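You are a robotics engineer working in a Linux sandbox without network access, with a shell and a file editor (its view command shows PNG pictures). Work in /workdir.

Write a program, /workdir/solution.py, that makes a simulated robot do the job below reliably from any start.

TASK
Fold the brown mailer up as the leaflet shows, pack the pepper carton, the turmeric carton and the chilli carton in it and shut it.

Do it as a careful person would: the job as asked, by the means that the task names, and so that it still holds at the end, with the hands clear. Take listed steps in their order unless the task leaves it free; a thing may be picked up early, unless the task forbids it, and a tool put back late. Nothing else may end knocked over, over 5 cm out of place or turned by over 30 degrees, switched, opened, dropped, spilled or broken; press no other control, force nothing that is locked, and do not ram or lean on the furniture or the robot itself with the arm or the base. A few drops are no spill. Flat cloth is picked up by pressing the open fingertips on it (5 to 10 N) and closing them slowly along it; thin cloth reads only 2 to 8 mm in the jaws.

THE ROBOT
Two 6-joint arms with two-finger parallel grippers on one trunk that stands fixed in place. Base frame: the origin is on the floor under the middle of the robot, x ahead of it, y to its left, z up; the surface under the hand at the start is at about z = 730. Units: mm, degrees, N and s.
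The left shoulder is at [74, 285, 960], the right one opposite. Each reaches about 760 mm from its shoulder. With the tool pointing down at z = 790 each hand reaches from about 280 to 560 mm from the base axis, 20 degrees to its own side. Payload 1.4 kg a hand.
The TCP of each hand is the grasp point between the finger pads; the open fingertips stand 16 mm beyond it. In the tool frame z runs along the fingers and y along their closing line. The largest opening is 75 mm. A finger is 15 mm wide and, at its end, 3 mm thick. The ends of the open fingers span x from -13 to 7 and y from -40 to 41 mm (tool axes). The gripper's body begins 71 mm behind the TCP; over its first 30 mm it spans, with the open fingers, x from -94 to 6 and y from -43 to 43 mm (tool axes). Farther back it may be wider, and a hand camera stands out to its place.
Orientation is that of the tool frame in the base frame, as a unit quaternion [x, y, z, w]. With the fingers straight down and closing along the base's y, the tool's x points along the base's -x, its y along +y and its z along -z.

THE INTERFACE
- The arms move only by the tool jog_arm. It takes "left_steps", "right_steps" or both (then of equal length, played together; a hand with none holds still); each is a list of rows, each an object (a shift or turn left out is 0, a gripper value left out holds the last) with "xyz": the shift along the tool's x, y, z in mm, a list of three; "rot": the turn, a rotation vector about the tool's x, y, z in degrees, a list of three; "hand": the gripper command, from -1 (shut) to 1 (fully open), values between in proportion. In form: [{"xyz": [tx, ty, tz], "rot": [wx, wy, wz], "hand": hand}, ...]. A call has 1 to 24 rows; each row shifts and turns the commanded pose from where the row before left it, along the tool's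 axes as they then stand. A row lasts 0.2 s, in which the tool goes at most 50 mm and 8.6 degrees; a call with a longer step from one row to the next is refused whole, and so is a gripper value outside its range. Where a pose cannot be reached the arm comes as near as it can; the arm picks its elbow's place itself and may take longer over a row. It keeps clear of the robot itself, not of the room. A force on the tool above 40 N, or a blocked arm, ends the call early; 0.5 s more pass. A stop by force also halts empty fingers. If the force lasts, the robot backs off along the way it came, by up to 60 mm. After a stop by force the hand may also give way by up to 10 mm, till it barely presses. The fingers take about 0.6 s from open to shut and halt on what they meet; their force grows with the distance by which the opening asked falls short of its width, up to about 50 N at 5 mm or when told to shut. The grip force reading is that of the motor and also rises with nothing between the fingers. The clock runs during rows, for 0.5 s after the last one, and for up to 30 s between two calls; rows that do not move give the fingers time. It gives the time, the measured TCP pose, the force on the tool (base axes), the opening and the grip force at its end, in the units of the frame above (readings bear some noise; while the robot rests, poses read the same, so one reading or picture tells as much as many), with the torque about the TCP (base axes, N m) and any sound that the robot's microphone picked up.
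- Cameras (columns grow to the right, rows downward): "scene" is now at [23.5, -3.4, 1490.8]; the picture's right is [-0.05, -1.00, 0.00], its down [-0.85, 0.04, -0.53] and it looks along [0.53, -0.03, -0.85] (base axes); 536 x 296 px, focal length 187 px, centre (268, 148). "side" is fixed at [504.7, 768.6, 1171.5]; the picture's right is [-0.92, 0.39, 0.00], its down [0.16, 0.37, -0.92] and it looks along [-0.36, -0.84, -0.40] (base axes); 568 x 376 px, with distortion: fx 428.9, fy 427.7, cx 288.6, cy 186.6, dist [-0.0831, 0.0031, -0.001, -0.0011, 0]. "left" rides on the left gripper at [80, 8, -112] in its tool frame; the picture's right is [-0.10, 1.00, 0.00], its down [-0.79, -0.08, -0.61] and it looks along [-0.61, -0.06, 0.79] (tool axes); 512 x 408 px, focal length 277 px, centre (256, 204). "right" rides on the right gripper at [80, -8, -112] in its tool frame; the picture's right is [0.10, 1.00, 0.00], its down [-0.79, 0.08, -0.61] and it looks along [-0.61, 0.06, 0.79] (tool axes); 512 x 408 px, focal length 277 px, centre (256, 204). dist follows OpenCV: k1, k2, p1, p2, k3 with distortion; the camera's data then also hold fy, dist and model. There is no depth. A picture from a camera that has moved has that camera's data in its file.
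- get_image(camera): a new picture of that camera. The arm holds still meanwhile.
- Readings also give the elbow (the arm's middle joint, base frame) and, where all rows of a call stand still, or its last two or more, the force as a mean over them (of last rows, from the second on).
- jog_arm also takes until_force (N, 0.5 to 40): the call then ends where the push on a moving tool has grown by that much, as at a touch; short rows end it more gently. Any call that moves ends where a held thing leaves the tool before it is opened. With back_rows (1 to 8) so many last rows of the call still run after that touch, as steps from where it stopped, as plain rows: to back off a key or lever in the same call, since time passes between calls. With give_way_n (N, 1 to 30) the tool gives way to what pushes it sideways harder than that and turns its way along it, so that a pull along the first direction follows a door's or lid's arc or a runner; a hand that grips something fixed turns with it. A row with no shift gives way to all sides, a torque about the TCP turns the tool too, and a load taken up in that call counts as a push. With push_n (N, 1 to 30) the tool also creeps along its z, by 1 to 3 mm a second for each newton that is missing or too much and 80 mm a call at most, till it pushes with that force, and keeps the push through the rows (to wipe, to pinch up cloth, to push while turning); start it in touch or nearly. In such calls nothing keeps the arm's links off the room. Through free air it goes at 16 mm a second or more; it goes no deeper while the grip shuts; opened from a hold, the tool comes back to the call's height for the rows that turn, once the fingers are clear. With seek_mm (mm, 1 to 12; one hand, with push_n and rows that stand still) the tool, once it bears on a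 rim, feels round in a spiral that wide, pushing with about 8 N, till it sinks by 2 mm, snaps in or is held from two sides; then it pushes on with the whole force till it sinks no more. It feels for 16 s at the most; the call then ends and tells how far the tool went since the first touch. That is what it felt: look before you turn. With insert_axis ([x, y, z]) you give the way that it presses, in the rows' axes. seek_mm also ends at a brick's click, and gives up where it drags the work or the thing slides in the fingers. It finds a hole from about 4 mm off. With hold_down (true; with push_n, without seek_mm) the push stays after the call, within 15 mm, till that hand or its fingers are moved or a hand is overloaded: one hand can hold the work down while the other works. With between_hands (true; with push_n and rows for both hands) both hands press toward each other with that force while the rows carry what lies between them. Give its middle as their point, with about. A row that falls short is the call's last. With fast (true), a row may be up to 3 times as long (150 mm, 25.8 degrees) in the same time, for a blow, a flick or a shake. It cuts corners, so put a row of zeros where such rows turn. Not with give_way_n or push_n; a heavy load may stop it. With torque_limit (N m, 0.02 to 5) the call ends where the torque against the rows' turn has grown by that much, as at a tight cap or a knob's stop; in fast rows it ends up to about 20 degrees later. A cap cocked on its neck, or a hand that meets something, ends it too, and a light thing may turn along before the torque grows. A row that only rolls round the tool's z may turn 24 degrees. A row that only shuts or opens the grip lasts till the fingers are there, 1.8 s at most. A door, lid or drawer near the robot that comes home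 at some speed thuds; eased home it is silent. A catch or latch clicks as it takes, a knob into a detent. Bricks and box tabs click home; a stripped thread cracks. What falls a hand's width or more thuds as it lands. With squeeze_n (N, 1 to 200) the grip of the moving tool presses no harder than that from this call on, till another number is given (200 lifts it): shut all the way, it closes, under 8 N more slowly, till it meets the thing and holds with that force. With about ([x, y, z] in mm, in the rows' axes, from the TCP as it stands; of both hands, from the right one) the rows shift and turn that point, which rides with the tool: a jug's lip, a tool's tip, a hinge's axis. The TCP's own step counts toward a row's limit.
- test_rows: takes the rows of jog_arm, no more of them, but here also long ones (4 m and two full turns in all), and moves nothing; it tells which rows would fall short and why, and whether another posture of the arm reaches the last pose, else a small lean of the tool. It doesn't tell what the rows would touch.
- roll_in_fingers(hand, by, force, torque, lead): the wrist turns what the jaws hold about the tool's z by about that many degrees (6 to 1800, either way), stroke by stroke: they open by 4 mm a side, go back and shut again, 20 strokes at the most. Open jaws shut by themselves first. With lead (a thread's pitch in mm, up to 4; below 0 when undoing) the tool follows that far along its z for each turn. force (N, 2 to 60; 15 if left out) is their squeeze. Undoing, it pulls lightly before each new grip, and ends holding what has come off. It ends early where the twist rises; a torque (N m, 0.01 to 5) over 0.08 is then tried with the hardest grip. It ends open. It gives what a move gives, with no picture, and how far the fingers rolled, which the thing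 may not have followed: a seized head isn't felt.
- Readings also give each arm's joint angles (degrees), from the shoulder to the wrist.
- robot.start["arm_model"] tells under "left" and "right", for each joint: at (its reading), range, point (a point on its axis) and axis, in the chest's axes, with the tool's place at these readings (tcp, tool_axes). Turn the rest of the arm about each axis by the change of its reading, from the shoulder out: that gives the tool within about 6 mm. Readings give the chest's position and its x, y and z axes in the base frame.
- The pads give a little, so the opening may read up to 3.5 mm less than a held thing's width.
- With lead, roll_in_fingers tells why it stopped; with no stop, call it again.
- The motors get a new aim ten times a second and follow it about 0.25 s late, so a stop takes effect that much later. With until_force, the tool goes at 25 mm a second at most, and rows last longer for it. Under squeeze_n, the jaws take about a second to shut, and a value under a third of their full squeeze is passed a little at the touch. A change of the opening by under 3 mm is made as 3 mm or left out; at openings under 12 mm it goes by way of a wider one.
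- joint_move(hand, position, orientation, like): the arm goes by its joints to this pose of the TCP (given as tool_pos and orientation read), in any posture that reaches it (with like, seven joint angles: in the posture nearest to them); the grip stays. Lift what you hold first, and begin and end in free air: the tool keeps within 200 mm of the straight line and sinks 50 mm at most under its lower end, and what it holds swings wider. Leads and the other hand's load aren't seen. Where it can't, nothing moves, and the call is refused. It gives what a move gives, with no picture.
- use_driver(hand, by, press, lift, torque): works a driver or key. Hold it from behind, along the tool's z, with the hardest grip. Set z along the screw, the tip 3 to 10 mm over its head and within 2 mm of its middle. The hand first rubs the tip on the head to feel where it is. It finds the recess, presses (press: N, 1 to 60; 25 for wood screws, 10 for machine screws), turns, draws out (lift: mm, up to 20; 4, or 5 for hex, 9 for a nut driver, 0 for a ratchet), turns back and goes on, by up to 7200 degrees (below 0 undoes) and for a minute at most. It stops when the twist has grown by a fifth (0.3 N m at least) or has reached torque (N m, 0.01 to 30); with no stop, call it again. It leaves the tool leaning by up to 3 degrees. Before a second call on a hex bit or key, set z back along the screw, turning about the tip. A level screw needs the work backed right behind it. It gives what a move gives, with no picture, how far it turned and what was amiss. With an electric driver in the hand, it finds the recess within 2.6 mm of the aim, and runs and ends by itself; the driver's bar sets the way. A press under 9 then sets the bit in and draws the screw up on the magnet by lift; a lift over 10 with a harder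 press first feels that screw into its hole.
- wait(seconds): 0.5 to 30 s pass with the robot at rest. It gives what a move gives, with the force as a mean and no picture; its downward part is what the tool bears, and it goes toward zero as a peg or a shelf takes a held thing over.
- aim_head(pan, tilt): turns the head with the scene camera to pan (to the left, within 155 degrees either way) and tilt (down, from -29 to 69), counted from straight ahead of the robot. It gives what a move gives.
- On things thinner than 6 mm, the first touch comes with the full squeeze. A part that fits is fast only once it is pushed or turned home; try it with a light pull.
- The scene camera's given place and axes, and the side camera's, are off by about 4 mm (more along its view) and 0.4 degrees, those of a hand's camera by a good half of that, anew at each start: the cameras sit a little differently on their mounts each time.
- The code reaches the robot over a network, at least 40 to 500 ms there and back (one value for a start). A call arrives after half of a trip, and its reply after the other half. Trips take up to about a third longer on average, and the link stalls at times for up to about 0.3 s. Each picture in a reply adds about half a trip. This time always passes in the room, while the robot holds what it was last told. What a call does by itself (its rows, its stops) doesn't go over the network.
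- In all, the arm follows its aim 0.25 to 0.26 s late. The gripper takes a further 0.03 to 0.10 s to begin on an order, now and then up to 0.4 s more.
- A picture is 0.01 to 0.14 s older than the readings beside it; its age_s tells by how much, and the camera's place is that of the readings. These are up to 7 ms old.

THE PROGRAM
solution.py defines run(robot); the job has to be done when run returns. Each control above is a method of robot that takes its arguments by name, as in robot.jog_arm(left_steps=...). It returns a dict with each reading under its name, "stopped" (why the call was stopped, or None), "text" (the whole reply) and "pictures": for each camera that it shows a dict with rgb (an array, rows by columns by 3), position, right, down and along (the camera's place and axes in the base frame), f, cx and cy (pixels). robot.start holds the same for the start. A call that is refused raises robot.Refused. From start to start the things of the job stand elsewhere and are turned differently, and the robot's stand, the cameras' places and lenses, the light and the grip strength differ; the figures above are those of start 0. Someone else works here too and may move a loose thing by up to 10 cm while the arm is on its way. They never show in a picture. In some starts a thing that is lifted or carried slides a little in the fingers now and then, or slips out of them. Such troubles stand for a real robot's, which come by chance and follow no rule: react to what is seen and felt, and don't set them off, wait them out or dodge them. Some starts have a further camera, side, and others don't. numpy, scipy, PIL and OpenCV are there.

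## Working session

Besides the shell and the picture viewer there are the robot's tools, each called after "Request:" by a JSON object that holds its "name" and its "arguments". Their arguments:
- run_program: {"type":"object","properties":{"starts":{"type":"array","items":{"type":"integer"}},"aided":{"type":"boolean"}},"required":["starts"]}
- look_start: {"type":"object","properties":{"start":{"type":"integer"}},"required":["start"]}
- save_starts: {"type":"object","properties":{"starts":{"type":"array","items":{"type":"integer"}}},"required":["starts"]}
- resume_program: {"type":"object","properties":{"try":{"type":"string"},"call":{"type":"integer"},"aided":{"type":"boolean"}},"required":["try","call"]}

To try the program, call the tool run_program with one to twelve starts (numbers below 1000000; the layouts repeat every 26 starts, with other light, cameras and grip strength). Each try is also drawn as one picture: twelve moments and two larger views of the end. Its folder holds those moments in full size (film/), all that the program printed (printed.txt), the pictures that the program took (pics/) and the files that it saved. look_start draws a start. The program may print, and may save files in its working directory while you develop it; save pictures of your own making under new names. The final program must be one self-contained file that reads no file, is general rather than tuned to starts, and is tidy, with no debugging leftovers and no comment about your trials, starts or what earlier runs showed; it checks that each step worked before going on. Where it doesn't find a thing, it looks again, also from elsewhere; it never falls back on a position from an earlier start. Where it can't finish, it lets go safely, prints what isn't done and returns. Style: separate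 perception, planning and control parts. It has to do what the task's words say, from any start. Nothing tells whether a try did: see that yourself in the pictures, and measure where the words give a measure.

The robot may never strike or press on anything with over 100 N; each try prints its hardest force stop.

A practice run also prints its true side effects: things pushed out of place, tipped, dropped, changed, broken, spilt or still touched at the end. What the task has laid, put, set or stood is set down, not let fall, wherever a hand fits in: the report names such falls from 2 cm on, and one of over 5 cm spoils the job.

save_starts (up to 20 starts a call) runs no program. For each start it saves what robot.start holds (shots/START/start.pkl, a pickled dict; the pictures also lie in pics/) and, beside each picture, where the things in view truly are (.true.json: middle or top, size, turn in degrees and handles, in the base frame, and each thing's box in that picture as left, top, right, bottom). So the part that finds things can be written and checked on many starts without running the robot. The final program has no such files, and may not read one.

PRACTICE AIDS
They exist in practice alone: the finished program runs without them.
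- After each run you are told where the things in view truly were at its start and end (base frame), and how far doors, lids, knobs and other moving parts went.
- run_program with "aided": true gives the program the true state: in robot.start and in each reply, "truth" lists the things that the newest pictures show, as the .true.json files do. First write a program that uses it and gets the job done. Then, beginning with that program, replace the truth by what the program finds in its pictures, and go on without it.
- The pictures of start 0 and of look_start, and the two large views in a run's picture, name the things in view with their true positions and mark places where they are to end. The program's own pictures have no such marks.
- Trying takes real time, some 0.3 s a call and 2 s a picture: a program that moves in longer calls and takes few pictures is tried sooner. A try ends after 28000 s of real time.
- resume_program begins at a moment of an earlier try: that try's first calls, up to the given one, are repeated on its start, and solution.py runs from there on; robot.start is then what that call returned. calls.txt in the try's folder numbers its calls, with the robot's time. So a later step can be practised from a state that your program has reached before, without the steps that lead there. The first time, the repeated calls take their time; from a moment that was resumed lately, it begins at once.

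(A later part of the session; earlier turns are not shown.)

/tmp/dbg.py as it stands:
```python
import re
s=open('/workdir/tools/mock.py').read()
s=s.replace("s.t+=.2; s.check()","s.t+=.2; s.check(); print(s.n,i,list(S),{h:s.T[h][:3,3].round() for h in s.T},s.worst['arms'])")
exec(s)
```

```bash
cd /workdir && cat src/x_dev.py src/solid.py src/route.py; cat tools/tr.sh; cat tools/ang.py
```

```text
import pickle, zlib, time, traceback, sys
np.set_printoptions(suppress=True, precision=1, linewidth=160)
TRUE_NAMES = {'front wall': 'front', 'back wall': 'back', 'lid': 'lid', 'tuck flap': 'tuck'}
for _s in ('left', 'right'):
    for _a, _b in (('front ear', 'fear'), ('back ear', 'bear'), ('lid wing', 'wing'), ('outer wall', 'outer'), ('wall top', 'top'), ('inner wall', 'inner')):
        TRUE_NAMES[f'{_s} {_a}'] = _b + _s[0].upper()


class Stop(Exception):
    pass


class Spy:
    """Wraps the robot: logs calls and keeps the newest truth."""
    def __init__(self, robot):
        self.robot, self.start, self.Refused = robot, robot.start, robot.Refused
        self.things, self.log, self.last, self.before, self.fresh = {}, [], robot.start, 0, set()
        self.see(robot.start)

    def see(self, r):
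        for t in r.get('truth') or []:
            self.things[t['name']] = t

    def __getattr__(self, name):
        def call(**k):
            r = getattr(self.robot, name)(**k)
            self.see(r)
            if 'time' in r: self.last = r
            keep = {a: b for a, b in r.items() if a not in ('text', 'pictures')}
            if name == 'get_image':
                self.fresh |= {t['name'] for t in r.get('truth') or []}
                shot = r['pictures'][k['camera']]
                if shot: keep['shot'] = {a: b for a, b in shot.items() if a != 'rgb'}
            self.log.append(dict(call=name, args=k, reply=keep))
            return r
        return call

    def calls(self):
        return self.before + len(self.log)

    def angles(self):
        return {TRUE_NAMES[n[13:]]: t['now'] for n, t in self.things.items() if 'now' in t and n[13:] in TRUE_NAMES}

    def pose(self, name, z):
        t = self.things[name]
        return level(t['centre'][0], t['centre'][1], t['yaw'], z)


def state_of(job):
    tr = job.eyes.tracker
    return dict(arms={s: (a.command, a.aim.__dict__, a.sent_opening, a.errors, a.reading, a.width) for s, a in job.arms.items()},
                world=pickle.loads(pickle.dumps(job.world.__dict__)), cov=tr.cov.copy(), fits=dict(tr.fits),
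                own={k: v for k, v in job.__dict__.items() if isinstance(v, (int, float, str, bool, set, type(None))) and not k.startswith('x_')})


def restore(job, state):
    job.world.__dict__.update(state['world'])
    job.__dict__.update(state['own'])
    job.eyes.tracker.cov, job.eyes.tracker.fits = state['cov'], state['fits']
    for s, (command, aim, opening, errors, reading, width) in state['arms'].items():
        a = job.arms[s]
        a.set_errors(errors)
        a.command, a.aim, a.sent_opening, a.reading, a.width = command, Aim(**aim), opening, reading, width


class DevJob(Job):
    def __init__(self, robot):
        self.spy = Spy(robot)
        self.x_mock = type(robot).__name__ == 'Mock'
        super().__init__(self.spy)
        self.shown, self.looks, self.trace, self.x_depth = {}, [], open('trace.txt', 'w'), 0
        if self.x_mock:
            return robot.attach(self)
        eyes, tracker = self.eyes, self.eyes.tracker
        picture, update, find, play = eyes.picture, tracker.update, eyes.find_cartons, self.driver.play

        def picture2(side=None, *a):
            p = picture(side, *a)
            p.call, p.readings = len(self.spy.log) - 1, {s: (a.reading, a.width) for s, a in self.arms.items()}
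            return p

        def update2(pictures, far=False):
            state, unsure = state_of(self), [n for n, d in tracker.doubts().items() if d > 3]
            t0 = time.process_time()
            ok = update(pictures, far)
            fresh = {TRUE_NAMES.get(n[13:]) for n in self.spy.fresh}
            self.looks.append(dict(state=state, pictures=[(p.call, p.arm and p.arm.side, p.readings) for p in pictures], things=dict(self.spy.things), fresh=fresh, ok=ok))
            s = f'look{len(self.looks) - 1} {"".join(p.arm.name[0] if p.arm else "s" for p in pictures)} {tracker.share:.2f}{" FAR" * far}{"" if ok else " REJECTED"} {time.process_time() - t0:.1f}s'
            if ok and 'brown mailer' in self.spy.things:
                D, A, doubts = inv(self.spy.pose('brown mailer', 741)) @ self.world.mailer, self.spy.angles(), tracker.doubts()
                s += f' dM{np.r_[D[:2, 3], heading(D)]}'
                s += ''.join(f' {n}{"" if n in fresh else "?"}={A[n]:.0f}:{self.world.angles[n] - A[n]:+.0f}' + (f'~{doubts[n]:.0f}' if doubts[n] > 3 else '')
                             for n in A if n in unsure or (n in fresh and abs(self.world.angles[n] - A[n]) > 4))
                self.spy.fresh = set()
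            self.say(s, False)
            return ok

        def find2(pictures, *a, **k):
            found = find(pictures, *a, **k)
            s = 'cartons'
            for n, d in found.items():
                s += f' {n} ~{d:.0f}'
                if n + ' carton' in self.spy.things:
                    T = self.spy.pose(n + ' carton', 748)
                    D, B = inv(T) @ self.world.cartons[n], inv(self.spy.pose('brown mailer', 741)) @ T
                    s += f' at{T[:2, 3]} d{np.r_[(self.world.cartons[n] - T)[:2, 3], wrap(2 * heading(D)) / 2]}'
                    if np.abs(B[:2, 3]).max() < 80: s += f' BOX{np.r_[B[:2, 3], wrap(2 * heading(B)) / 2, self.spy.things[n + " carton"]["centre"][2]]}'
            self.say(s, False)
            return found

        def play2(*a):
            try:
                play(*a)
            finally:
                st = [f for f in traceback.extract_stack() if f.name not in ('play2', 'move', 'ensure', '<lambda>', 'stroke')]
                self.say('/'.join(f.name for f in st[-2:]))

        eyes.picture, tracker.update, eyes.find_cartons, self.driver.play = picture2, update2, find2, play2

    def say(self, tag, moved=True):
        s = f"#{self.spy.calls()} {self.spy.last['time']:.0f}s {tag}"
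        if moved and 'brown mailer' in self.spy.things:
            ang = {n: a for n, a in self.spy.angles().items() if abs(a - self.shown.get(n, 0)) > 1.6}
            self.shown.update(ang)
            t, M = self.spy.things['brown mailer'], self.world.mailer
            s += f" M{t['centre'][0]:.0f},{t['centre'][1]:.0f},{t['yaw']:.0f}" + (f" tilt{t['tilt']}" if t['tilt'] else '') + ''.join(f' {n}={a:.0f}' for n, a in ang.items())
            for side, arm in self.arms.items():
                if M is not None and (arm.name + '_steps') in self.spy.log[-1]['args'] and 'reach' not in tag:
                    f = np.array([side, 1, 1])
                    s += f" |{arm.name[0]} {(apply(inv(M), arm.where()) * f).round(0)} e{(M[:3, :3].T @ (arm.where() - arm.aim.point) * f).round(0) if 0 else ''} F{(M[:3, :3].T @ arm.force * f).round(0)} w{arm.width:.0f}".replace('. ', ' ').replace('.]', ']').replace(' e ', ' ')
            if self.spy.last.get('heard'): s += f" HEARD {self.spy.last['heard']}"
        print(s, file=self.trace, flush=True)

    def ensure(self, what, done, action, tries=3):
        def action2():
            n = self.spy.calls()
            if self.x_mock:
                print('==', what)
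            else:
                self.say(f'== {what}', False)
                if self.x_depth == 1:
                    print(f"#{n} {self.spy.last['time']:.0f}s {what}")
                    pickle.dump(dict(state_of(self), things=self.spy.things, calls=n, model=self.spy.start['arm_model'], key=self.spy.last['left_tool_pos']), open(f'cp_{n:03d}.pkl', 'wb'))
            if STOP and STOP in what:
                raise Stop()
            try:
                action()
            except Trouble as t:
                self.say(f'TROUBLE {t}', False)
                raise
        self.x_depth += 1
        try:
            super().ensure(what, done, action2, tries)
        finally:
            self.x_depth -= 1

    def save(self):
        pickle.dump({'log': self.spy.log, 'start': {k: v for k, v in self.spy.start.items() if k != 'pictures'}, 'looks': self.looks, 'before': self.spy.before}, open('log.pkl', 'wb'))


def run(robot):
    states = pickle.loads(zlib.decompress(bytes.fromhex(RESUME))) if RESUME else []
    state = min(states, key=lambda s: np.abs(np.subtract(s['key'], robot.start['left_tool_pos'])).sum()) if states else None
    if state:
        robot.start.setdefault('arm_model', state['model'])
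        robot.start['truth'] = list(state['things'].values())
    job = DevJob(robot)
    if state:
        restore(job, state)
        job.spy.before = state['calls']
    try:
        (EXPERIMENT or Job.work)(job)
        print('ALL DONE', job.spy.last['time'])
    except Stop:
        print('stopped', job.spy.last['time'])
    except Exception:
        print("CRASH", " < ".join(f"{f.name}:{f.lineno}" for f in traceback.extract_tb(sys.exc_info()[2])[::-1][:6]), repr(sys.exc_info()[1]))
    if not job.x_mock:
        job.save()


def block(x, y, z, radius=0.0):
    """A box with rounded edges: (frame, half sizes of its core, radius)."""
    lo, hi = np.sort(np.array([x, y, z], float), axis=1).T
    return pose(np.eye(3), (lo + hi) / 2), (hi - lo) / 2 - radius, radius


def capsule(a, b, radius):
    a, b = np.asarray(a, float), np.asarray(b, float)
    z = unit(b - a)
    x = unit(np.cross(z, [0.3, 0.5, 0.8]))
    return pose(np.column_stack([x, np.cross(z, x), z]), (a + b) / 2), np.array([0, 0, np.linalg.norm(b - a) / 2]), radius


class Solids:
    """A set of rounded boxes."""

    def __init__(self, frames, halves, radii):
        self.frames, self.halves, self.radii = np.array(frames), np.array(halves), np.array(radii)
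        grids = []
        for half, radius in zip(self.halves, self.radii):
            ticks = [np.linspace(-h, h, 1 + int(np.ceil(2 * h / max(25.0, radius)))) for h in half]
            grids.append(np.stack(np.meshgrid(*ticks), -1).reshape(-1, 3))
        self.owner = np.repeat(np.arange(len(grids)), [len(g) for g in grids])
        self.grid = np.concatenate(grids)

    def placed(self, frames):
        other = copy(self)
        other.frames = frames
        return other

    def distances(self, points):
        """The distance of each point from each solid, below zero inside it."""
        local = (points[None] - self.frames[:, None, :3, 3]) @ self.frames[:, :3, :3]
        out = np.abs(local) - self.halves[:, None]
        return np.linalg.norm(np.maximum(out, 0), axis=2) + np.minimum(out.max(2), 0) - self.radii[:, None]

    def beads(self):
        """Points on the cores, with the radius around each."""
        frames = self.frames[self.owner]
        return np.einsum('nij,nj->ni', frames[:, :3, :3], self.grid) + frames[:, :3, 3], self.radii[self.owner]


class ArmShape:
    """The room that an arm takes up."""
    FINGER = [(16, 2, -9, 4), (2, -12, -16, 6), (-12, -24, -28, 11), (-24, -36, -44, 16), (-36, -51, -70, 23), (-51, -66, -80, 23)]

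    def __init__(self, kin, side):
        self.kin = kin
        camera = np.array([80, -8 * side, -112])
        hand = [block((-94, 6), (-43, 43), (-101, -66), 4), capsule((-44, 0, -115), (-44, 0, -175), 30),
                block(*np.column_stack([camera - 13, camera + 13]), 5), capsule((-20, 0, -125), camera, 5)]
        p, a = kin.points, kin.axes
        wrist = apply(kin.home, kin.wrist)
        out = unit(p[4] - wrist)
        fingers = [block((back, 7), (0, s * thick), (z0, z1)) for z0, z1, back, thick in self.FINGER for s in (-1, 1)]
        parts = [(5, kin.home @ T, half, radius) for T, half, radius in fingers + hand] + [
            (3, *capsule(wrist + 45 * out, wrist + 70 * out, 30)), (3, *capsule(p[3], wrist + 55 * out, 22)),
            (2, *capsule(p[3] - 15 * a[3], p[3] + 15 * a[3], 32)), (2, *capsule(p[2], p[3], 33))]
        self.links = [part[0] for part in parts]
        self.shut = Solids(*list(zip(*parts))[1:])
        self.spread = np.zeros_like(self.shut.frames)
        self.spread[:len(fingers), :3, 3] = np.outer([-0.5, 0.5] * len(self.FINGER), kin.home[:3, 1])

    def solids(self, q, opening, mount):
        links = mount @ np.array(self.kin.frames(q))
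        return self.shut.placed(links[self.links] @ (self.shut.frames + opening * self.spread))


TRUNK = Solids(*zip(block((-200, 162), (-430, 430), (793, 860)), *(capsule((60, y, 860), (60, y, 985), 66) for y in (-300, 300))))


class Router:
    """Finds ways through free air, past the things on the board and the other arm."""
    ROOM = 14.0

    def __init__(self, arms, world):
        self.arms, self.world = arms, world

    def clearance(self, solids, things, other):
        """How far an arm is from the board and the things on it, and from the rest of the robot."""
        points, radii = solids.beads()
        room = min((self.world.headroom(points) - radii).min(), solids.distances(things).min(initial=99))
        return np.array([room, min((part.distances(points) - radii).min() for part in (TRUNK, other)) - 6])

    def steps(self, arm, stations):
        """Joint angles and openings along straight lines in joint space, a row apart."""
        path = []
        for (q0, w0), (q1, w1) in zip(stations, stations[1:]):
            poses = [arm.kin.fk(q0 + (q1 - q0) * t) for t in np.linspace(0, 1, 5)]
            D = [inv(a) @ b for a, b in zip(poses, poses[1:])]
            rows = max(max(np.linalg.norm(d[:3, 3]) / 36, np.linalg.norm(rotvec(d[:3, :3])) / 8.0) for d in D) * 4
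            rows = max(1, int(np.ceil(max(rows, np.abs(q1 - q0).max() / 12, abs(w1 - w0) / 25))))
            path += [(q0 + (q1 - q0) * t, w0 + (w1 - w0) * t) for t in np.arange(1, rows + 1) / rows]
        return path

    def candidates(self, arm, goal):
        start = arm.aim.moved(np.zeros(3))
        for height in (0, 45, 80, 125, 175, 235):
            for aside in (0, 70, 150):
                vias = []
                for aim in (start, goal):
                    lift = max(0.0, BOARD_Z + height - aim.point[2])
                    vias.append([aim.moved(lift * Z), aim.moved(lift * Z - arm.side * aside * Y)][:2 if aside else 1])
                stations = [(arm.solve(a), a.opening) for a in [start] + vias[0] + vias[1][::-1] + [goal]]
                stations = stations[:1] + [s for s in stations[1:-1] if arm.kin.margin(s[0]) > 1] + stations[-1:]
                stations = [s for k, s in enumerate(stations) if k == 0 or np.abs(s[0] - stations[k - 1][0]).max() > 0.01 or s[1] != stations[k - 1][1]]
                yield self.steps(arm, stations) or stations

    def way(self, side, goal, other_aim):
        """The shortest free path of one arm to an aim, and how far its clearance falls short."""
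        arm, mate = self.arms[side], self.arms[-side]
        if arm.margin(goal) < 0:
            raise NoWay(f'the {arm.name} hand does not reach {goal.point.round()}')
        things, other = self.world.obstacles(), mate.solids(mate.solve(other_aim), other_aim.opening)
        gap = lambda q, w: self.clearance(arm.solids(q, w), things, other)
        first = (arm.solve(arm.aim.moved(np.zeros(3))), arm.aim.opening)
        last = (arm.solve(goal), goal.opening)
        ends = [(first[0], gap(*first)), (last[0], np.maximum(gap(*last), [-99, 8]))]
        needed = lambda q: np.minimum(self.ROOM, np.minimum(*[g - 1 + 0.5 * np.abs(q - end).max() for end, g in ends]))
        best = None
        for path in sorted(self.candidates(arm, goal), key=len):
            short = 0.0
            for (q0, w0), (q1, w1) in zip([first] + path, path):
                short = max([short] + [max(needed(q) - gap(q, max(w0, w1))) for q in ((q0 + q1) / 2, q1)])
                if best and short >= best[1]:
                    break
            if best is None or short < best[1]:
                best = (path, short)
            if short <= 0:
                break
        return best

    def together(self, paths):
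        """Whether both arms keep apart when they run their paths at once."""
        at = lambda s, k: self.arms[s].solids(*paths[s][min(k, len(paths[s]) - 1)])
        gaps = []
        for k in range(max(map(len, paths.values()))):
            points, radii = at(LEFT, k).beads()
            gaps.append((at(RIGHT, k).distances(points) - radii).min())
        return min(gaps) > min(30.0, gaps[0] - 1, gaps[-1] - 1)

    def plan(self, goals):
        """A list of moves, each with the paths of one arm or both."""
        if len(goals) == 1:
            (side, goal), = goals.items()
            options = [{side: self.way(side, goal, self.arms[-side].aim)}]
        else:
            options = []
            for s in goals:
                options.append({s: self.way(s, goals[s], self.arms[-s].aim), -s: self.way(-s, goals[-s], goals[s])})
                if max(short for _, short in options[-1].values()) <= 0:
                    break
        worst = lambda option: max(short for _, short in option.values())
        option = min(options, key=worst)
        if worst(option) > self.ROOM - 4:
            raise NoWay(f'no free way ({worst(option):.0f} mm short)')
        paths = {s: path for s, (path, _) in option.items()}
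        return [paths] if len(paths) == 2 and self.together(paths) else [{s: p} for s, p in paths.items()]
#!/bin/bash
# tr.sh run from-pattern [lines]
grep -v "reach M[-0-9,]*\( tilt[0-9]*\)\?$" /workdir/runs/$1/trace.txt | sed -n "/$2/,\$p" | sed 's/action2\///' | cut -c1-${W:-190} | head -${3:-40}
# ang.py run name... : true angles / poses by call
import pickle,sys
L=pickle.load(open(f'/workdir/runs/{sys.argv[1]}/log.pkl','rb')); last={}
for k,c in enumerate(L['log']):
    r=c['reply']; s=''
    for t in r.get('truth') or []:
        for n in sys.argv[2:]:
            if t['name'].endswith(n):
                v=t.get('now',(t.get('centre'),t.get('yaw')))
                if last.get(n)!=v: s+=f' {n}={v}'; last[n]=v
    if s or r.get('heard'): print(L['before']+k+1,c['call'],r.get('time'),s,r.get('heard') or '')
```

```bash
cd /workdir && W=230 tools/tr.sh 042_start7 "== folding the back wall" 75; ls runs | tail -12; cat tools/ed.py
```

```text
#92 172s == folding the back wall up
#94 181s fold_back/press M367,-19,-89 outerL=-0 |l [167  -6  -5] F[ 7 -3 27] w54
#95 185s fold_back M367,-19,-89 back=130 |r [54  1 58] F[-2  5 -1] w0
#96 187s fold_back M367,-20,-89 bearL=-16 fearR=-3 front=34 back=152 lid=24 bearR=-15 wingR=17 |r [ 56 -17  23] F[ 3 -3 16] w0
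#98 196s fold_back M367,-20,-89 fearL=-5 bearL=-21 front=30 back=158 lid=17 bearR=-21 |r [136  79  48] F[-2 -6  2] w0
#99 198s withdraw/shift M365,-17,-89 |l [194  -2  37] F[ 0  1 -2] w54
#100 202s go_to_view/reach M365,-17,-89 fearR=-5 front=53 lid=9
#102 202s look25 rl 0.82 4.3s dM[ 4.2  2.6 -0.4] bearL=-21:+2 front=53:+14 back?=158:-66 lid=9:+2 bearR=-21:+2 wingR=17:+0
#102 202s == folding the ears in
#103 210s pinch_wall/reach M365,-17,-89 back=92
#104 213s hold_wall/pinch_wall M372,-11,-89 front=88 back=89 |r [ 53 -41  40] F[ 0 -1  1] w1
#105 214s hold_wall/pinch_wall M373,-13,-89 |r [ 55 -40  40] F[ 0 -2  2] w1
#106 215s fold_ears/hold_wall M373,-13,-89 |r [ 54 -44  38] F[-1  1 12] w1
#110 219s look26 ll 0.81 0.3s dM[ 4.2  2.4 -0.1]
#112 230s fold_ears M377,-17,-91 bearL=160 wingL=6 back=76 |l [50 40 18] F[ 2 -1  2] w0
#113 232s fold_ears M377,-17,-91 bearL=83 |l [ 74 -23  58] F[-1  2 -2] w0
#115 240s fold_ears M375,-15,-89 fearL=172 |l [ 48 -35  25] F[1 4 0] w0
#116 242s fold_ears M375,-15,-89 fearL=91 |l [ 95 -12  75] F[-1  1 -2] w0
#120 247s look27 ll 0.79 3.3s dM[ 2.7  1.5 -0.7] fearL=91:+3 bearL?=83:+2 front=89:+1 wingL=6:-5 back=76:-1
#120 247s == folding the ears in
#121 253s withdraw/shift M375,-15,-89 front=71 |r [ 93 -51  76] F[-0  0 -1] w40
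#123 258s hold_wall/pinch_wall M374,-16,-89 front=90 |l [ 56 -46  37] F[ 1 -2  1] w1
#124 259s hold_wall/pinch_wall M371,-18,-89 |l [ 52 -50  37] F[ 1  2 -0] w1
#125 260s fold_ears/hold_wall M371,-19,-89 |l [ 59 -47  35] F[ 0 -0 10] w1
#129 264s look28 rr 0.84 1.2s dM[ 3.2  1.9 -0.9] front=90:-1
#131 275s fold_ears M372,-18,-89 back=63 lid=6 bearR=162 wingR=60 |r [51 42 19] F[ 2 -2  2] w0
#132 277s fold_ears M372,-18,-89 back=69 bearR=85 |r [ 75 -23  59] F[-1  2 -2] w0
#134 287s fold_ears M371,-19,-89 fearR=171 |r [ 48 -36  27] F[ 1  2 -0] w0
#135 289s fold_ears M371,-19,-89 fearR=91 |r [ 96 -11  76] F[-1 -1 -1] w0
#139 294s look29 rr 0.78 3.0s dM[ 1.3  2.  -0.7] fearR=91:-3 front=90:+0 back=69:-2 bearR=85:-3 wingR=60:-42
#139 294s == rolling the side walls in
#139 294s == standing the back wall up
#141 303s stand_back/take_lid M372,-18,-89 back=92 lid=10 |r [61 72 76] F[ 0  3 -1] w0
#141 303s TROUBLE the lid is not between the fingers
#142 304s withdraw/shift M372,-18,-89 |r [108  76  93] F[-2 -4  0] w0
#143 306s withdraw/shift M372,-18,-89 front=71 |l [ 84 -46  76] F[-1  2 -1] w45
#144 308s clear_hands/shift M372,-18,-89 |r [138  76 199] F[-1 -1 -1] w0
#145 310s clear_hands/shift M372,-18,-89 |l [121 -46 197] F[-0 -0 -2] w45
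#148 314s look30 rl 0.55 REJECTED 1.3s
#148 314s look31 rl 0.54 FAR REJECTED 6.7s
#149 324s withdraw/shift M372,-18,-89 |r [68 -3 47] F[-0 -0 -2] w75
#150 326s withdraw/shift M372,-18,-89 |l [69 -4 45] F[-0 -0 -2] w75
#151 328s clear_hands/shift M372,-18,-89 |r [ 90   0 109] F[-0 -0 -2] w75
#152 329s clear_hands/shift M372,-18,-89 |l [ 71   0 107] F[ 2 -2 -3] w75
#158 337s look32 rl 0.57 REJECTED 1.4s
#158 337s look33 rl 0.57 FAR REJECTED 7.7s
#159 349s withdraw/shift M372,-18,-89 |r [68 -2 48] F[ 1 -1 -2] w75
#160 350s withdraw/shift M372,-18,-89 |l [67 -3 46] F[ 1  1 -2] w75
#161 352s clear_hands/shift M372,-18,-89 |r [ 71  -2 108] F[-1 -0 -2] w75
#162 353s clear_hands/shift M372,-18,-89 |l [ 72   0 108] F[ 1 -2 -3] w75
#168 362s look34 rl 0.55 REJECTED 0.9s
#168 362s look35 rl 0.55 FAR REJECTED 4.9s
038_start6
038_start7
039_start1
039_start14
039_start6
039_start7
040_start7
041_start7
042_start17
042_start2
042_start6
042_start7
def sub(f,a,b,n=1):
    f='/workdir/src/'+f+'.py'; s=open(f).read(); assert s.count(a)>=1,(f,a); open(f,'w').write(s.replace(a,b) if n==0 else s.replace(a,b,n))
def cut(f,a,b,new=''):
    f='/workdir/src/'+f+'.py'; s=open(f).read(); i=s.index(a); j=s.index(b,i+1) if b else len(s); open(f,'w').write(s[:i]+new+s[j:])
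```

```bash
cd /workdir && cat src/cartons.py src/pic.py | head -230; cat tools/mock.py
```

```text
class CartonFinder:
    """Finds the cartons on the board by their colour against the wood, and fits a box's outline to each."""
    COLOURS = {'pepper': (-0.35, -0.06), 'turmeric': (-0.02, 0.57), 'chilli': (0.65, 0.01)}
    MIDDLE = BOARD_Z + CARTON[2] / 2

    def __init__(self, picture, world):
        self.picture, self.world = picture, world
        self.pixels = np.dstack(np.indices(picture.free.shape)[::-1]).astype(float)
        ground = picture.on_plane(self.pixels, BOARD_Z)
        way = np.linalg.norm(ground - picture.camera[:3, 3], axis=2)
        self.known = (picture.free > 0.5) & (world.board_margin(ground) > 3 + 0.008 * way)
        self.pixel_area = (way / picture.f) ** 2
        chroma = -np.diff(picture.logs, axis=2)
        self.chroma = chroma - (np.median(chroma[self.known], axis=0) if self.known.any() else 0)

    def blob(self, name):
        """The outline of the largest patch of a carton's colour, or None."""
        colour = np.array(self.COLOURS[name])
        along, across = (self.chroma @ axis / (colour @ colour) for axis in (colour, [-colour[1], colour[0]]))
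        mask = np.uint8(self.known & (along > 0.55) & (np.abs(across) < 0.45 * along))
        size = 1 + 2 * int(5 / np.sqrt(np.median(self.pixel_area[mask > 0]))) if mask.any() else 1
        count, labels = cv2.connectedComponents(cv2.dilate(mask, np.ones((size, size))))
        areas = np.bincount(labels.ravel(), (mask * self.pixel_area).ravel(), count)
        return cv2.convexHull(np.int32(self.pixels[(labels == areas.argmax()) & (mask > 0)])) if areas.max() > 350 else None

    def outline(self, x):
        corners, _ = self.picture.project(apply(level(*x, self.MIDDLE), CARTON_CORNERS))
        return cv2.convexHull(np.float32(corners))[:, 0]

    def cover(self, x, pixels):
        """How much of each pixel a carton at (x, y, yaw) covers."""
        hull = self.outline(x)
        normals = (np.roll(hull, -1, 0) - hull) @ [[0, 1], [-1, 0]]
        normals /= np.linalg.norm(normals, axis=1, keepdims=True)
        return np.clip((pixels @ normals.T - (hull * normals).sum(1)).min(1) + 0.5, 0, 1)

    def find(self, name):
        """By how many millimetres a carton's pose may be off, and that pose; or None."""
        picture, hull = self.picture, self.blob(name)
        if hull is None:
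            return None
        patch = cv2.fillConvexPoly(np.zeros(self.known.shape, np.uint8), hull, 1) > 0
        centre = picture.on_plane(self.pixels[patch].mean(0), self.MIDDLE)
        points = picture.on_plane(self.pixels, self.MIDDLE + 6)
        near = np.linalg.norm(points - centre, axis=2) < 75
        stride = max(1, int(np.sqrt(near.sum() / 5000)))
        near &= (self.pixels % stride == 0).all(2)
        frames = [self.world.mailer @ F for F in panel_frames(self.world.angles).values()]
        unseen = ~self.known[near] | covered(points[near], picture.camera[:3, 3], frames)
        votes, pixels = np.where(patch[near], 1.0, np.where(unseen, -0.03, -1.0)), self.pixels[near]
        score = lambda x: 100 * self.cover(x, pixels) @ votes / patch[near].sum()
        x, fit = max((climb(score, [*centre[:2], yaw], [6, 6, 12], 5) for yaw in (0, 60, 120)), key=lambda found: found[1])
        shown = patch.sum() / cv2.contourArea(self.outline(x))
        doubt = np.sqrt(self.pixel_area[patch].mean()) + 40 * max(0.0, 0.8 - shown) + 0.2 * max(0.0, 88 - fit)
        return (doubt, level(*x, self.MIDDLE)) if fit > 60 and shown > 0.2 else None


class Eyes:
    """Takes pictures and keeps the world up to date with them."""

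    def __init__(self, robot, arms, world):
        self.robot, self.arms, self.world = robot, arms, world
        self.tracker = Tracker(arms, world)

    def picture(self, side=None, carton=None):
        """A picture from a hand's camera or the head's, without the robot and a carton that it holds."""
        arm = self.arms.get(side)
        name = arm.name if arm else 'scene'
        picture = Picture(self.robot.get_image(camera=name)['pictures'][name], arm)
        picture.hide(TRUNK)
        for other in self.arms.values():
            picture.hide(other.solids(other.joints(), other.width))
        if carton is not None:
            picture.hide(Solids([carton], [CARTON / 2], [3.0]))
        return picture

    def find_blank(self, scene):
        """Looks all over the head's picture for the board and the flat blank."""
        view = TopView(scene, BOARD_Z)
        if self.world.board is None:
            self.world.board, _ = view.find_board()
        self.world.mailer = view.find_blank(self.world)[0] @ pose(p=Z)
        self.tracker.loosen(6, 2)
        return self.tracker.update([scene])

    def find_mailer(self, scene):
        """Looks in the head's picture for the mailer as it was last folded."""
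        self.world.mailer = level(*next(self.tracker.hunt([scene])), BOARD_Z + 1)
        return True

    def find_cartons(self, pictures, names=CartonFinder.COLOURS, doubt=np.inf):
        """Notes the cartons that these pictures show, and tells by how much each may be off."""
        finders, doubts = [CartonFinder(picture, self.world) for picture in pictures], {}
        for name in names:
            if found := [sight for finder in finders if (sight := finder.find(name)) and sight[0] < doubt]:
                doubts[name], self.world.cartons[name] = min(found, key=lambda sight: sight[0])
        return doubts


STEP_SCALE = np.array([0.05, 0.012, 0.04])


def blur(image, sigma):
    return cv2.GaussianBlur(image.astype(np.float32), (0, 0), sigma)


class Picture:
    """A picture, the pose of its camera, and which of its pixels the robot's own parts leave free."""

    def __init__(self, shot, arm=None):
        U, _, Vt = np.linalg.svd(np.column_stack([shot['right'], shot['down'], shot['along']]))
        self.camera, self.arm = pose(U @ Vt, shot['position']), arm
        if arm:
            self.joints, self.opening = arm.joints(), arm.width
            self.follow_arm(np.zeros(6))
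        self.f, self.centre = shot['f'], np.array([shot['cx'], shot['cy']]) - 0.5
        self.logs = np.log(blur(shot['rgb'], 0.7) + 8)
        self.tones = self.logs @ np.float32([[1 / 3, 1 / 3, 1 / 3], [1, -1.45, 0.45], [1, 0, -1]]).T
        self.free = np.ones(self.logs.shape[:2], np.float32)

    def follow_arm(self, wobble):
        """Places a hand's camera by the arm's present calibration."""
        self.tool = self.arm.pose_at(self.joints) @ nudge(np.zeros(3), wobble)
        self.camera = self.tool @ self.arm.eye

    def project(self, points):
        """Pixels and depths of points."""
        local = apply(inv(self.camera), points)
        depth = np.maximum(local[..., 2], 1.0)
        return local[..., :2] / depth[..., None] * self.f + self.centre, depth

    def on_plane(self, pixels, z):
        rays = (pixels - self.centre) / self.f @ self.camera[:3, :2].T + self.camera[:3, 2]
        return self.camera[:3, 3] + rays * (z - self.camera[2, 3]) / np.minimum(rays[..., 2:], -1e-3)

    @staticmethod
    def sample(image, pixels):
        grid = pixels.reshape(len(pixels), -1, 2).astype(np.float32)
        return cv2.remap(image, grid, None, cv2.INTER_LINEAR).reshape(pixels.shape[:-1] + image.shape[2:])

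    def edge_maps(self):
        """For twelve directions, how surely an edge across that direction passes near each pixel."""
        slopes = np.array([cv2.Sobel(blur(self.tones, 0.8), -1, *order) / 3 / STEP_SCALE for order in ((1, 0), (0, 1))])
        free, maps = cv2.erode(self.free, np.ones((7, 7)), borderValue=0), []
        for angle in np.arange(12) * np.pi / 12:
            c, s = np.cos(angle), np.sin(angle)
            across, along = (np.linalg.norm(a * slopes[0] + b * slopes[1], axis=2) for a, b in ((c, s), (-s, c)))
            edge = blur(cv2.dilate(np.tanh(np.maximum(across - 2 * along - 0.3, 0)) * free, np.ones((3, 3))), 1.5)
            maps.append((edge - blur(edge, 12)) * free)
        return np.dstack(maps)

    def hide(self, solids):
        """Marks the pixels that these solids cover."""
        points, radii = solids.beads()
        pixels, depth = self.project(points)
        for k in range(len(solids.radii)):
            own = (solids.owner == k) & (depth > radii + 20)
            if own.any():
                ring = np.array([(np.cos(a), np.sin(a)) for a in np.arange(8) * np.pi / 4])
                rim = pixels[own, None] + ((radii[own] + 2) * self.f / depth[own] + 2)[:, None, None] * ring
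                cv2.fillConvexPoly(self.free, cv2.convexHull(np.clip(rim, -3e3, 3e3).reshape(-1, 2).astype(np.int32)), 0.0)


class TopView:
    """A picture laid out on the board's plane, where flat things are found by their pattern."""
    STEP = 3.0
    AREA = np.array([[-100.0, -750.0], [1200.0, 750.0]])

    def __init__(self, picture, z):
        self.picture, self.z = picture, z
        x, y = np.meshgrid(*[np.arange(lo, hi, self.STEP) for lo, hi in self.AREA.T])
        self.points = np.dstack([x, y, np.full_like(x, z)])
        pixels, _ = picture.project(self.points)
        self.tones = picture.sample(picture.tones, pixels)
        self.free = picture.sample(picture.free, pixels) > 0.99

    def match(self, images, patterns, yaws):
        """The pose at which patterns (drawn about their middle, a pixel a step) fit their images best, and its score."""
        size = len(patterns[0])
        x, y, w, h = cv2.boundingRect((images[0] != 0).astype(np.uint8))
        images = [np.pad(image[y:y + h, x:x + w].astype(np.float32), size // 2) for image in images]
        best = (-np.inf, None)
        for yaw in yaws:
            turn = cv2.getRotationMatrix2D((size // 2, size // 2), -yaw, 1)
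            scores = sum(cv2.matchTemplate(image, cv2.warpAffine(pattern, turn, (size, size)), cv2.TM_CCORR)
                         for image, pattern in zip(images, patterns))
            _, score, _, (column, row) = cv2.minMaxLoc(scores)
            if score > best[0]:
                best = (score, level(*self.points[y + row, x + column, :2], yaw, self.z))
        return best[::-1]

    def grid(self, reach):
        ticks = np.arange(-int(reach / self.STEP), int(reach / self.STEP) + 1) * self.STEP
        return np.dstack(np.meshgrid(ticks, ticks))

    def find_board(self):
        """The board is lighter and warmer than what lies round it."""
        depth = (BOARD / 2 - np.abs(self.grid(np.hypot(*BOARD) / 2 + 20))).min(2)
        rim = np.float32(np.sign(depth) * (np.abs(depth) < 14))
        light = blur(self.tones[..., 0] + self.tones[..., 2], 0.7)
        shade = blur(light * self.free, 8) / (blur(self.free, 8) + 1e-3)
        image = np.clip(light - shade, -0.2, 0.2) / 0.2 * self.free
        board, _ = self.match([image], [rim / np.abs(rim).sum()], np.arange(-180, 0, 3.0))
        return self.match([image], [rim / np.abs(rim).sum()], heading(board) + np.arange(-2, 2.1, 0.5))

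    def find_blank(self, world):
        """The flat blank has dark creases and is a little redder than the wood."""
        wood = self.free & (world.board_margin(self.points) > 8)
        wood &= np.abs(self.tones[..., 1] - np.median(self.tones[wood, 1])) < 0.1
        wood = cv2.erode(wood.astype(np.uint8), np.ones((5, 5)))
        detail = lambda image, sigma: image - blur(image * wood, sigma) / (blur(wood, sigma) + 1e-3)
        images = [np.clip(detail(self.tones[..., 1], 8), -0.02, 0.02) / 0.02 * wood,
                  np.clip(-detail(self.tones[..., 0], 2), -0.03, 0.03) / 0.03 * wood]
        labels = panel_at(self.grid(260))
        card = np.float32(labels >= 0)
        creases = np.float32(cv2.morphologyEx(np.uint8(labels + 1), cv2.MORPH_GRADIENT, np.ones((3, 3))) > 0) * cv2.erode(card, np.ones((3, 3)))
        patterns = [card - blur(card, 8), creases - blur(creases, 2)]
        patterns = [p / np.abs(p).sum() for p in patterns]
        blank, _ = self.match(images, patterns, np.arange(0, 360, 4.0))
        return self.match(images, patterns, heading(blank) + np.arange(-3, 3.1))
# kinematic mock: plays solution.py (dev build) with perfect perception, reports clearances after each move
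import sys,os,copy,pickle,json,glob,time,traceback
sys.path.insert(0,'/workdir/tools')
import numpy as np, geo
from dev import tile
G={'__name__':'sol'}; exec(compile(open('/workdir/solution.py').read(),'solution.py','exec'),G); globals().update({k:v for k,v in G.items() if not k.startswith('__')})
NAMES=[f'f{i}' for i in range(6) for s in 'ab']+['body','motor','cam','rod','j5','l4','j4','fore']
BOARDS={1:(449,53),2:(520,-18),4:(520,-18),11:(484,-14),15:(414,18),19:(449,-18)}
LEVEL=int(os.environ.get('ALL',0))
class Mock:
    class Refused(Exception): pass
    def __init__(s,n=1):
        s.start=pickle.load(open(f'/workdir/shots/{n}/start.pkl','rb')); s.num=n
        T={}
        for f in glob.glob(f'/workdir/shots/{n}/pics/*.true.json'):
            for t in json.load(open(f))['things']: T[t['name']]=t
        s.things=T
        s.T={h:pose(Rot.from_quat(s.start[h+'_orientation']).as_matrix(),s.start[h+'_tool_pos']) for h in ('left','right')}
        s.w={h:75 for h in s.T}; s.t=0; s.n=0; s.worst={}; s.ims=[]; s.tags=[]
    def attach(s,job):
        s.job=job; w=job.world; tr=job.eyes.tracker; P=lambda t,z: level(*t['centre'][:2],t['yaw'],z)
        def blank(scene):
            b=s.things.get('sample parcel work board'); w.board=P(b,740) if b else level(*BOARDS[s.num],-45,740)
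            if w.mailer is None:
                w.mailer=P(s.things['brown mailer'],741)
                for c in ('pepper','turmeric','chilli'): w.cartons[c]=P(s.things[c+' carton'],748.5)
            return True
        def update(pictures,far=False):
            s.t+=1
            for p in pictures:
                if p.arm: tr.fits[p.arm.side]+=1
            return True
        def picture(side=None,carton=None):
            if carton is not None: s.held=1
            s.t+=.5; return type('P',(),{'arm':job.arms.get(side)})
        job.eyes.find_blank=job.eyes.find_mailer=blank; tr.update=update; job.eyes.picture=picture
        def fc(p,names=('pepper','turmeric','chilli'),doubt=0):
            if doubt:
                for k,n in enumerate(names):
                    if n not in w.cartons: w.cartons[n]=w.mailer@pose(p=[job.stager.SLOTS[k][1],6,9])
            return {n:1 for n in names if n in w.cartons}
        job.eyes.find_cartons=fc
        play,stroke=job.driver.play,job.stroke
        def play2(*a):
            play(*a)
            st=[f.name for f in traceback.extract_stack() if f.name not in ('play2','move','ensure','<lambda>','stroke','stroke2','action2')]
            s.tag='/'.join(st[-2:]); s.pending and s.mark(s.tag)
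        def stroke2(side,keys,speed=60.,rest=0):
            s.pending=False
            for k,key in enumerate(keys):
                stroke(side,[key],speed); s.t-=.9*(k>0); s.mark(f'{s.tag}.{k}')
            s.pending=True
        s.pending=True; job.driver.play=play2; job.stroke=stroke2; job.say=lambda t,m=True: print('   ',t)
        G['print']=lambda *a,**k: None if str(a[0]).startswith('==') and not LEVEL else print(*a,**k)
        job.driver.sounds=lambda:'click'
    def low(s,k,v,info):
        if k not in s.worst or v<s.worst[k][0]: s.worst[k]=(v,info)
    def check(s):
        S={}
        for a in s.job.arms.values():
            q=a.kin.ik(s.T[a.name]); S[a.name]=so=a.solids(q,s.w[a.name]); p,r=so.beads()
            room=np.minimum(q-a.kin.limits[:,0],a.kin.limits[:,1]-q); room[2]-=20
            s.low(a.name[0]+'m',room.min(),f'j{room.argmin()+1}')
            s.low(a.name[0]+'plat',(TRUNK.distances(p)-r).min(),'')
            s.low(a.name[0]+'floor',(s.job.world.headroom(p)-r)[so.owner>=10].min(),'')
        p,r=S['left'].beads(); d=S['right'].distances(p)-r; s.low('arms',d.min(),NAMES[d.min(1).argmin()]); s.S=S
    def mark(s,tag):
        s.check(); w=s.job.world; fr=panel_frames(w.angles); out=''
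        for h,so in s.S.items():
            hits=[]
            for n,p in [] if w.mailer is None else [(n,apply(w.mailer@fr[n],p)) for n,p in PANEL_POINTS.items()]+[(n,apply(T,CARTON_TOP)) for n,T in w.cartons.items()]:
                P=p[p[:,2]>745]
                if len(P):
                    d=so.distances(P).min(1)
                    if d.min()<5: hits.append(f'{n}:{NAMES[d.argmin()]}:{d.min():.0f}')
            if hits: out+=f' {h[0]}[{" ".join(hits)}]'
        lim={'m':4,'plat':9,'floor':-1,'arms':18}
        bad=' '.join(f'{k}={v[0]:.0f}{v[1]}' for k,v in s.worst.items() if v[0]<lim[k if k=='arms' else k[1:]])
        rep=bad==getattr(s,'bad',''); s.bad=bad
        if (bad and not rep) or (out and LEVEL) or LEVEL>1: print(f'{s.t:4.0f}s {tag:14s}',out if LEVEL else '','  !!'+bad if bad else '')
        s.worst={}
        if any(a in tag for a in sys.argv[1:]):
            hands={a.name:(a.pose_at(a.kin.ik(s.T[a.name])),s.w[a.name]) for a in s.job.arms.values()}
            for eye in json.loads(os.environ.get('EYES','[[60,-520,330],[520,160,300]]')):
                s.ims.append(geo.scene(w.mailer,w.angles,hands,eye,tag,620,size=(480,400)))
    def reply(s):
        s.n+=1
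        r=dict(time=s.t,stopped=None,text='')
        for h in s.T:
            r[h+'_tool_pos']=s.T[h][:3,3].tolist(); r[h+'_orientation']=Rot.from_matrix(s.T[h][:3,:3]).as_quat().tolist()
            r[h+'_contact_force']=[0,0,4.]; r[h+'_gripper_width']=38.2 if abs(s.w[h]-30)<.1 and any(f.name in ('take_carton','pack') for f in traceback.extract_stack()) else max(s.w[h],1.2)
        return r
    def jog_arm(s,left_steps=None,right_steps=None,**k):
        S={h:v for h,v in (('left',left_steps),('right',right_steps)) if v}
        for i in range(len(next(iter(S.values())))):
            for h,v in S.items():
                assert np.linalg.norm(v[i]['xyz'])<=50 and np.linalg.norm(v[i]['rot'])<=8.6
                s.T[h]=s.T[h]@pose(from_rotvec(v[i].get('rot',[0,0,0])),v[i].get('xyz',[0,0,0]))
                if 'hand' in v[i]: s.w[h]=(v[i]['hand']+1)*37.5
            s.t+=.2; s.check()
        s.t+=.9
        return s.reply()
    def wait(s,seconds): s.t+=seconds; return s.reply()
    def aim_head(s,**k): return s.reply()
os.chdir('/tmp')
for n in os.environ.get('START','1').split(','):
    m=Mock(int(n)); t0=time.time(); print('######## start',n)
    G['run'](m); print('cpu',round(time.time()-t0))
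    if m.ims: tile(m.ims,4,'m')
```

```bash
cd /workdir && cat tools/dbg.py | head -40; cat tools/geo.py | head -60; for s in 2 17; do W=200 tools/tr.sh 042_start$s "== folding the ears" 42 | grep -v "pinch_wall\|hold_wall\|withdraw"; done
```

```text
from lib import *
class R:
    def __init__(s,n): s.start=pickle.load(open(f'/workdir/shots/{n}/start.pkl','rb'))
BOARDS={1:(449,53),2:(520,-18),4:(520,-18),11:(484,-14),15:(414,18),19:(449,-18)}
def job_at(n):
    job=Job(R(n)); T={}
    for f in glob.glob(f'/workdir/shots/{n}/pics/*.true.json'):
        for t in json.load(open(f))['things']: T[t['name']]=t
    w=job.world; b=T.get('sample parcel work board'); w.board=tpose(b,740) if b else level(*BOARDS[n],-45,740)
    w.mailer=tpose(T['brown mailer'],741)
    for c in ('pepper','turmeric','chilli'): w.cartons[c]=tpose(T[c+' carton'],748.5)
    return job
NAMES=[f'f{i}' for i in range(6) for s in 'ab']+['body','motor','cam','rod','j5','l4','j4','fore']
def report(job,side,aim,other=None):
    arm=job.arms[side]; q=arm.solve(aim); so=arm.solids(q,aim.opening); p,r=so.beads()
    d=(TRUNK.distances(p)-r).min(0); h=job.world.headroom(p)-r; h[so.owner<6]=99
    s=f'{arm.name} {aim.point} q{q.round()} m{arm.kin.margin(q):.0f} plat {d.min():.0f}{NAMES[so.owner[d.argmin()]]} floor {h.min():.0f}{NAMES[so.owner[h.argmin()]]}'
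    if other is not None:
        o=job.arms[-side]; D=o.solids(o.solve(other),other.opening).distances(p)-r; i,j=np.unravel_index(D.argmin(),D.shape); s+=f' arms {D.min():.0f} {NAMES[so.owner[j]]}-{NAMES[i]}'
    print(s)
from dev import *
exec(open('/workdir/src/blank.py').read())
from scipy.spatial import ConvexHull, cKDTree
st=pickle.load(open('/workdir/shots/1/start.pkl','rb'))
KIN={h:Kinematics(st['arm_model'][h],np.array(st['chest position'])) for h in ('left','right')}
def tool(z,xh):
    z=unit(z); x=unit(np.asarray(xh,float)-z*(np.asarray(xh,float)@z)); return np.column_stack([x,np.cross(z,x),z])
def boxp(x,y,z): return np.array([[a,b,c] for a in x for b in y for c in z],float)
def cyl(a,b,r,n=10):
    a,b=np.array(a,float),np.array(b,float); d=unit(b-a); e=unit(np.cross(d,[.3,.5,.81])); f=np.cross(d,e)
    t=np.arange(n)*2*np.pi/n; ring=r*(np.outer(np.cos(t),e)+np.outer(np.sin(t),f)); return np.r_[a+ring,b+ring]
SEC=[(16,-5,7,2.0),(-12,-16,7,6),(-32,-38,7,14.5),(-51,-70,7,23),(-66,-80,7,23)]
def hand_parts(h,w):
    P={}
    for s in (-1,1):
        for i,(a,b) in enumerate(zip(SEC,SEC[1:])):
            P[f'f{s}{i}']=np.r_[boxp(a[1:3],[s*w/2,s*(w/2+a[3])],[a[0]]),boxp(b[1:3],[s*w/2,s*(w/2+b[3])],[b[0]])]
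    P['body']=boxp([-94,6],[-43,43],[-101,-66]); P['motor']=cyl([-44,0,-101],[-44,0,-195],30)
    c=np.array([80,8 if h=='left' else -8,-112]); P['cam']=c+boxp([-12,12],[-12,12],[-12,12]); P['rod']=cyl([-20,0,-125],c,4,5)
    return P
def arm_parts(h,T,w):
    k=KIN[h]; q=k.ik(T); P={n:apply(T,p) for n,p in hand_parts(h,w).items()}
    if q is None: return P
    fr=k.frames(q); pt=[apply(f,p) for f,p in zip(fr,k.points)]; ax=[f[:3,:3]@a for f,a in zip(fr,k.axes)]
    W=apply(T,k.wrist); o=unit(pt[4]-W)
    P['j5']=cyl(W+o*30,W+o*90,29); P['j4']=cyl(pt[3]-ax[3]*35,pt[3]+ax[3]*35,30); P['l4']=cyl(pt[3],W+o*55,22)
    P['fore']=cyl(pt[2]+(pt[3]-pt[2])*.1,pt[3],33); P['upper']=cyl(pt[1],pt[2],35)
    return P
def surf(p,step=4):
    H=ConvexHull(p,qhull_options='QJ'); out=[]
    for s in H.simplices:
        a,b,c=p[s]; n=int(max(np.linalg.norm(b-a),np.linalg.norm(c-a),np.linalg.norm(c-b))/step)+1
        i,j=np.mgrid[0:n+1,0:n+1].reshape(2,-1); m=i+j<=n
        out.append(a+np.outer(i[m]/n,b-a)+np.outer(j[m]/n,c-a))
    return np.concatenate(out)
def sdist(pts,p):
    E=ConvexHull(p,qhull_options='QJ').equations
    return (pts@E[:,:3].T+E[:,3]).max(1)
PLAT=boxp([-200,162],[-430,430],[793,860])
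def clearance(A,B,step=10):
    best=(1e9,None)
    S={n:surf(p,step) for n,p in A.items()}
    for m,q in B.items():
        E=ConvexHull(q,qhull_options='QJ').equations
        for n,pts in S.items():
            d=(pts@E[:,:3].T+E[:,3]).max(1).min()
            if d<best[0]: best=(round(d,1),n,m)
    return best
def card_parts(M,ang):
    fr=panel_frames(ang)
    return {n:apply(M@fr[n],np.r_[PANELS[n][3]+[0,0,.75],PANELS[n][3]-[0,0,.75]]) for n in PANELS}
def render(groups,eye,at,f=900,size=(640,520),txt=''):
    z=unit(np.array(at,float)-eye); x=unit(np.cross(z,Z+[0,1e-3,0])); y=np.cross(z,x); W=inv(pose(np.column_stack([x,y,z]),eye))
    im=np.full((size[1],size[0],3),235,np.uint8); zb=np.full((size[1],size[0]),0.0)
    gy,gx=np.mgrid[0:size[1],0:size[0]]
    for parts,col in groups:
        for n,p in parts.items():
            H=ConvexHull(p,qhull_options='QJ'); c=apply(W,p)
            if c[:,2].min()<20: continue
            uv=c[:,:2]/c[:,2:]*f+np.array(size)/2
#101 197s == folding the ears in
#109 214s look27 ll 0.83 0.3s dM[-4.4 -9.9 -0.3]
#111 224s fold_ears M392,-7,-92 front=91 bearL=157 wingL=2 back=78 |l [50 40 20] F[ 3 -2  2] w0
#112 226s fold_ears M391,-6,-92 bearL=82 |l [ 72 -24  62] F[-2  3 -1] w0
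#114 236s fold_ears M389,-4,-90 fearL=172 |l [ 46 -36  28] F[ 0  3 -0] w0
#115 238s fold_ears M389,-4,-90 fearL=91 |l [ 93 -12  76] F[-0 -0 -2] w0
#119 242s look28 ll 0.84 3.1s dM[-2.9 -9.7  0. ] front=91:-0 bearL?=82:-3 fearL=91:-2 back=78:-1
#119 242s == folding the ears in
#128 260s look29 rr 0.84 0.9s dM[-3.3 -9.7 -0.5] front=89:+1
#130 270s fold_ears M395,-6,-90 back=62 lid=6 bearR=164 wingR=61 |r [49 41 18] F[ 2 -2  1] w0
#131 272s fold_ears M395,-6,-90 back=70 bearR=86 |r [ 73 -25  58] F[-2  2 -3] w0
#133 282s fold_ears M394,-6,-90 fearR=172 |r [ 46 -37  25] F[ 1  2 -1] w0
#134 284s fold_ears M394,-6,-90 fearR=91 |r [ 93 -13  74] F[ 0  0 -2] w0
#138 288s look30 rr 0.79 2.8s dM[ -6.6 -10.5  -0.4] front=90:+1 fearR=91:-4 back=71:-4 bearR=86:-15 wingR=61:-43
#138 288s == folding the ears in
#140 301s fold_ears M394,-6,-90 bearR=170 |r [47 41 19] F[ 2 -1  1] w0
#141 303s fold_ears M394,-6,-90 bearR=92 |r [ 72 -24  59] F[-1  2 -2] w0
#145 309s look31 rr 0.79 1.9s dM[ -4.8 -10.1  -0.7] back=71:-2 bearR=92:-4 wingR=60:-42
#145 309s == rolling the side walls in
#145 309s == standing the back wall up
#147 317s stand_back/take_lid M395,-6,-90 back=92 lid=10 |r [58 70 76] F[ 0 -0  1] w0
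#147 317s TROUBLE the lid is not between the fingers
#150 323s clear_hands/shift M395,-6,-90 |r [138  74 196] F[ 0 -0 -2] w0
#151 325s clear_hands/shift M395,-6,-90 |l [126 -50 199] F[-1 -1 -2] w45
#154 328s look32 rl 0.57 REJECTED 1.0s
#154 328s look33 rl 0.57 FAR REJECTED 5.1s
#157 340s clear_hands/shift M395,-6,-90 |r [ 85   0 107] F[ 0 -2 -2] w75
#158 341s clear_hands/shift M395,-6,-90 |l [ 68  -3 108] F[ 0 -1 -2] w75
#164 350s look34 rl 0.56 REJECTED 1.0s
#164 350s look35 rl 0.57 FAR REJECTED 4.9s
#103 196s == folding the ears in
#111 214s look26 ll 0.82 0.2s dM[ 2.4 -0.4  0.6]
#113 224s fold_ears M378,-25,-92 bearL=161 back=77 front=90 |l [47 40 20] F[ 2 -1  2] w0
#114 226s fold_ears M378,-25,-92 bearL=84 |l [ 72 -27  62] F[-1  2 -2] w0
#116 235s fold_ears M377,-24,-91 fearL=172 |l [ 48 -34  29] F[2 3 1] w0
#117 237s fold_ears M377,-24,-91 fearL=91 |l [ 92 -14  77] F[-1  1 -2] w0
#121 242s look27 ll 0.83 2.2s dM[ 3.5 -1.3 -0.2] bearL?=84:-3 back=77:-1 front=90:+1 fearL=91:-3
#121 242s == folding the ears in
#130 258s look28 rr 0.84 1.1s dM[ 2.7 -1.2  0.5] front=89:+1
#132 269s fold_ears M376,-27,-90 lid=6 back=63 bearR=164 wingR=60 |r [49 42 19] F[ 2 -2  1] w0
#133 271s fold_ears M376,-27,-90 bearR=85 |r [ 76 -22  59] F[-1  2 -1] w0
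#134 276s fold_ears/reach M376,-27,-90 back=70
#135 280s fold_ears M376,-27,-91 fearR=172 |r [ 46 -37  26] F[0 3 0] w0
#136 282s fold_ears M375,-27,-91 fearR=91 |r [ 94 -11  75] F[-1  1 -1] w0
#140 286s look29 rr 0.77 3.5s dM[ 0.2 -1.2  0.5] back=70:-3 front=89:+1 fearR=91:-4 bearR?=85:-3 wingR=60:-43
#140 286s == rolling the side walls in
#140 286s == standing the back wall up
#142 296s stand_back/take_lid M376,-27,-90 lid=10 back=92 |r [60 71 77] F[ 1  3 -2] w0
#142 296s TROUBLE the lid is not between the fingers
#145 302s clear_hands/shift M375,-28,-90 |r [137  78 200] F[-0 -1 -1] w0
#146 304s clear_hands/shift M375,-28,-90 |l [120 -52 198] F[-0  0 -2] w45
#149 307s look30 rl 0.58 REJECTED 1.4s
#149 307s look31 rl 0.58 FAR REJECTED 6.0s
#152 320s clear_hands/shift M375,-28,-90 |r [ 67  -4 109] F[ 3 -1 -4] w75
#153 321s clear_hands/shift M375,-28,-90 |l [ 87  -3 110] F[ 1 -2 -4] w75
#159 330s look32 rl 0.57 REJECTED 1.4s
#159 330s look33 rl 0.57 FAR REJECTED 7.0s
#162 344s clear_hands/shift M375,-28,-90 |r [ 67  -1 107] F[ 1 -1 -2] w75
```

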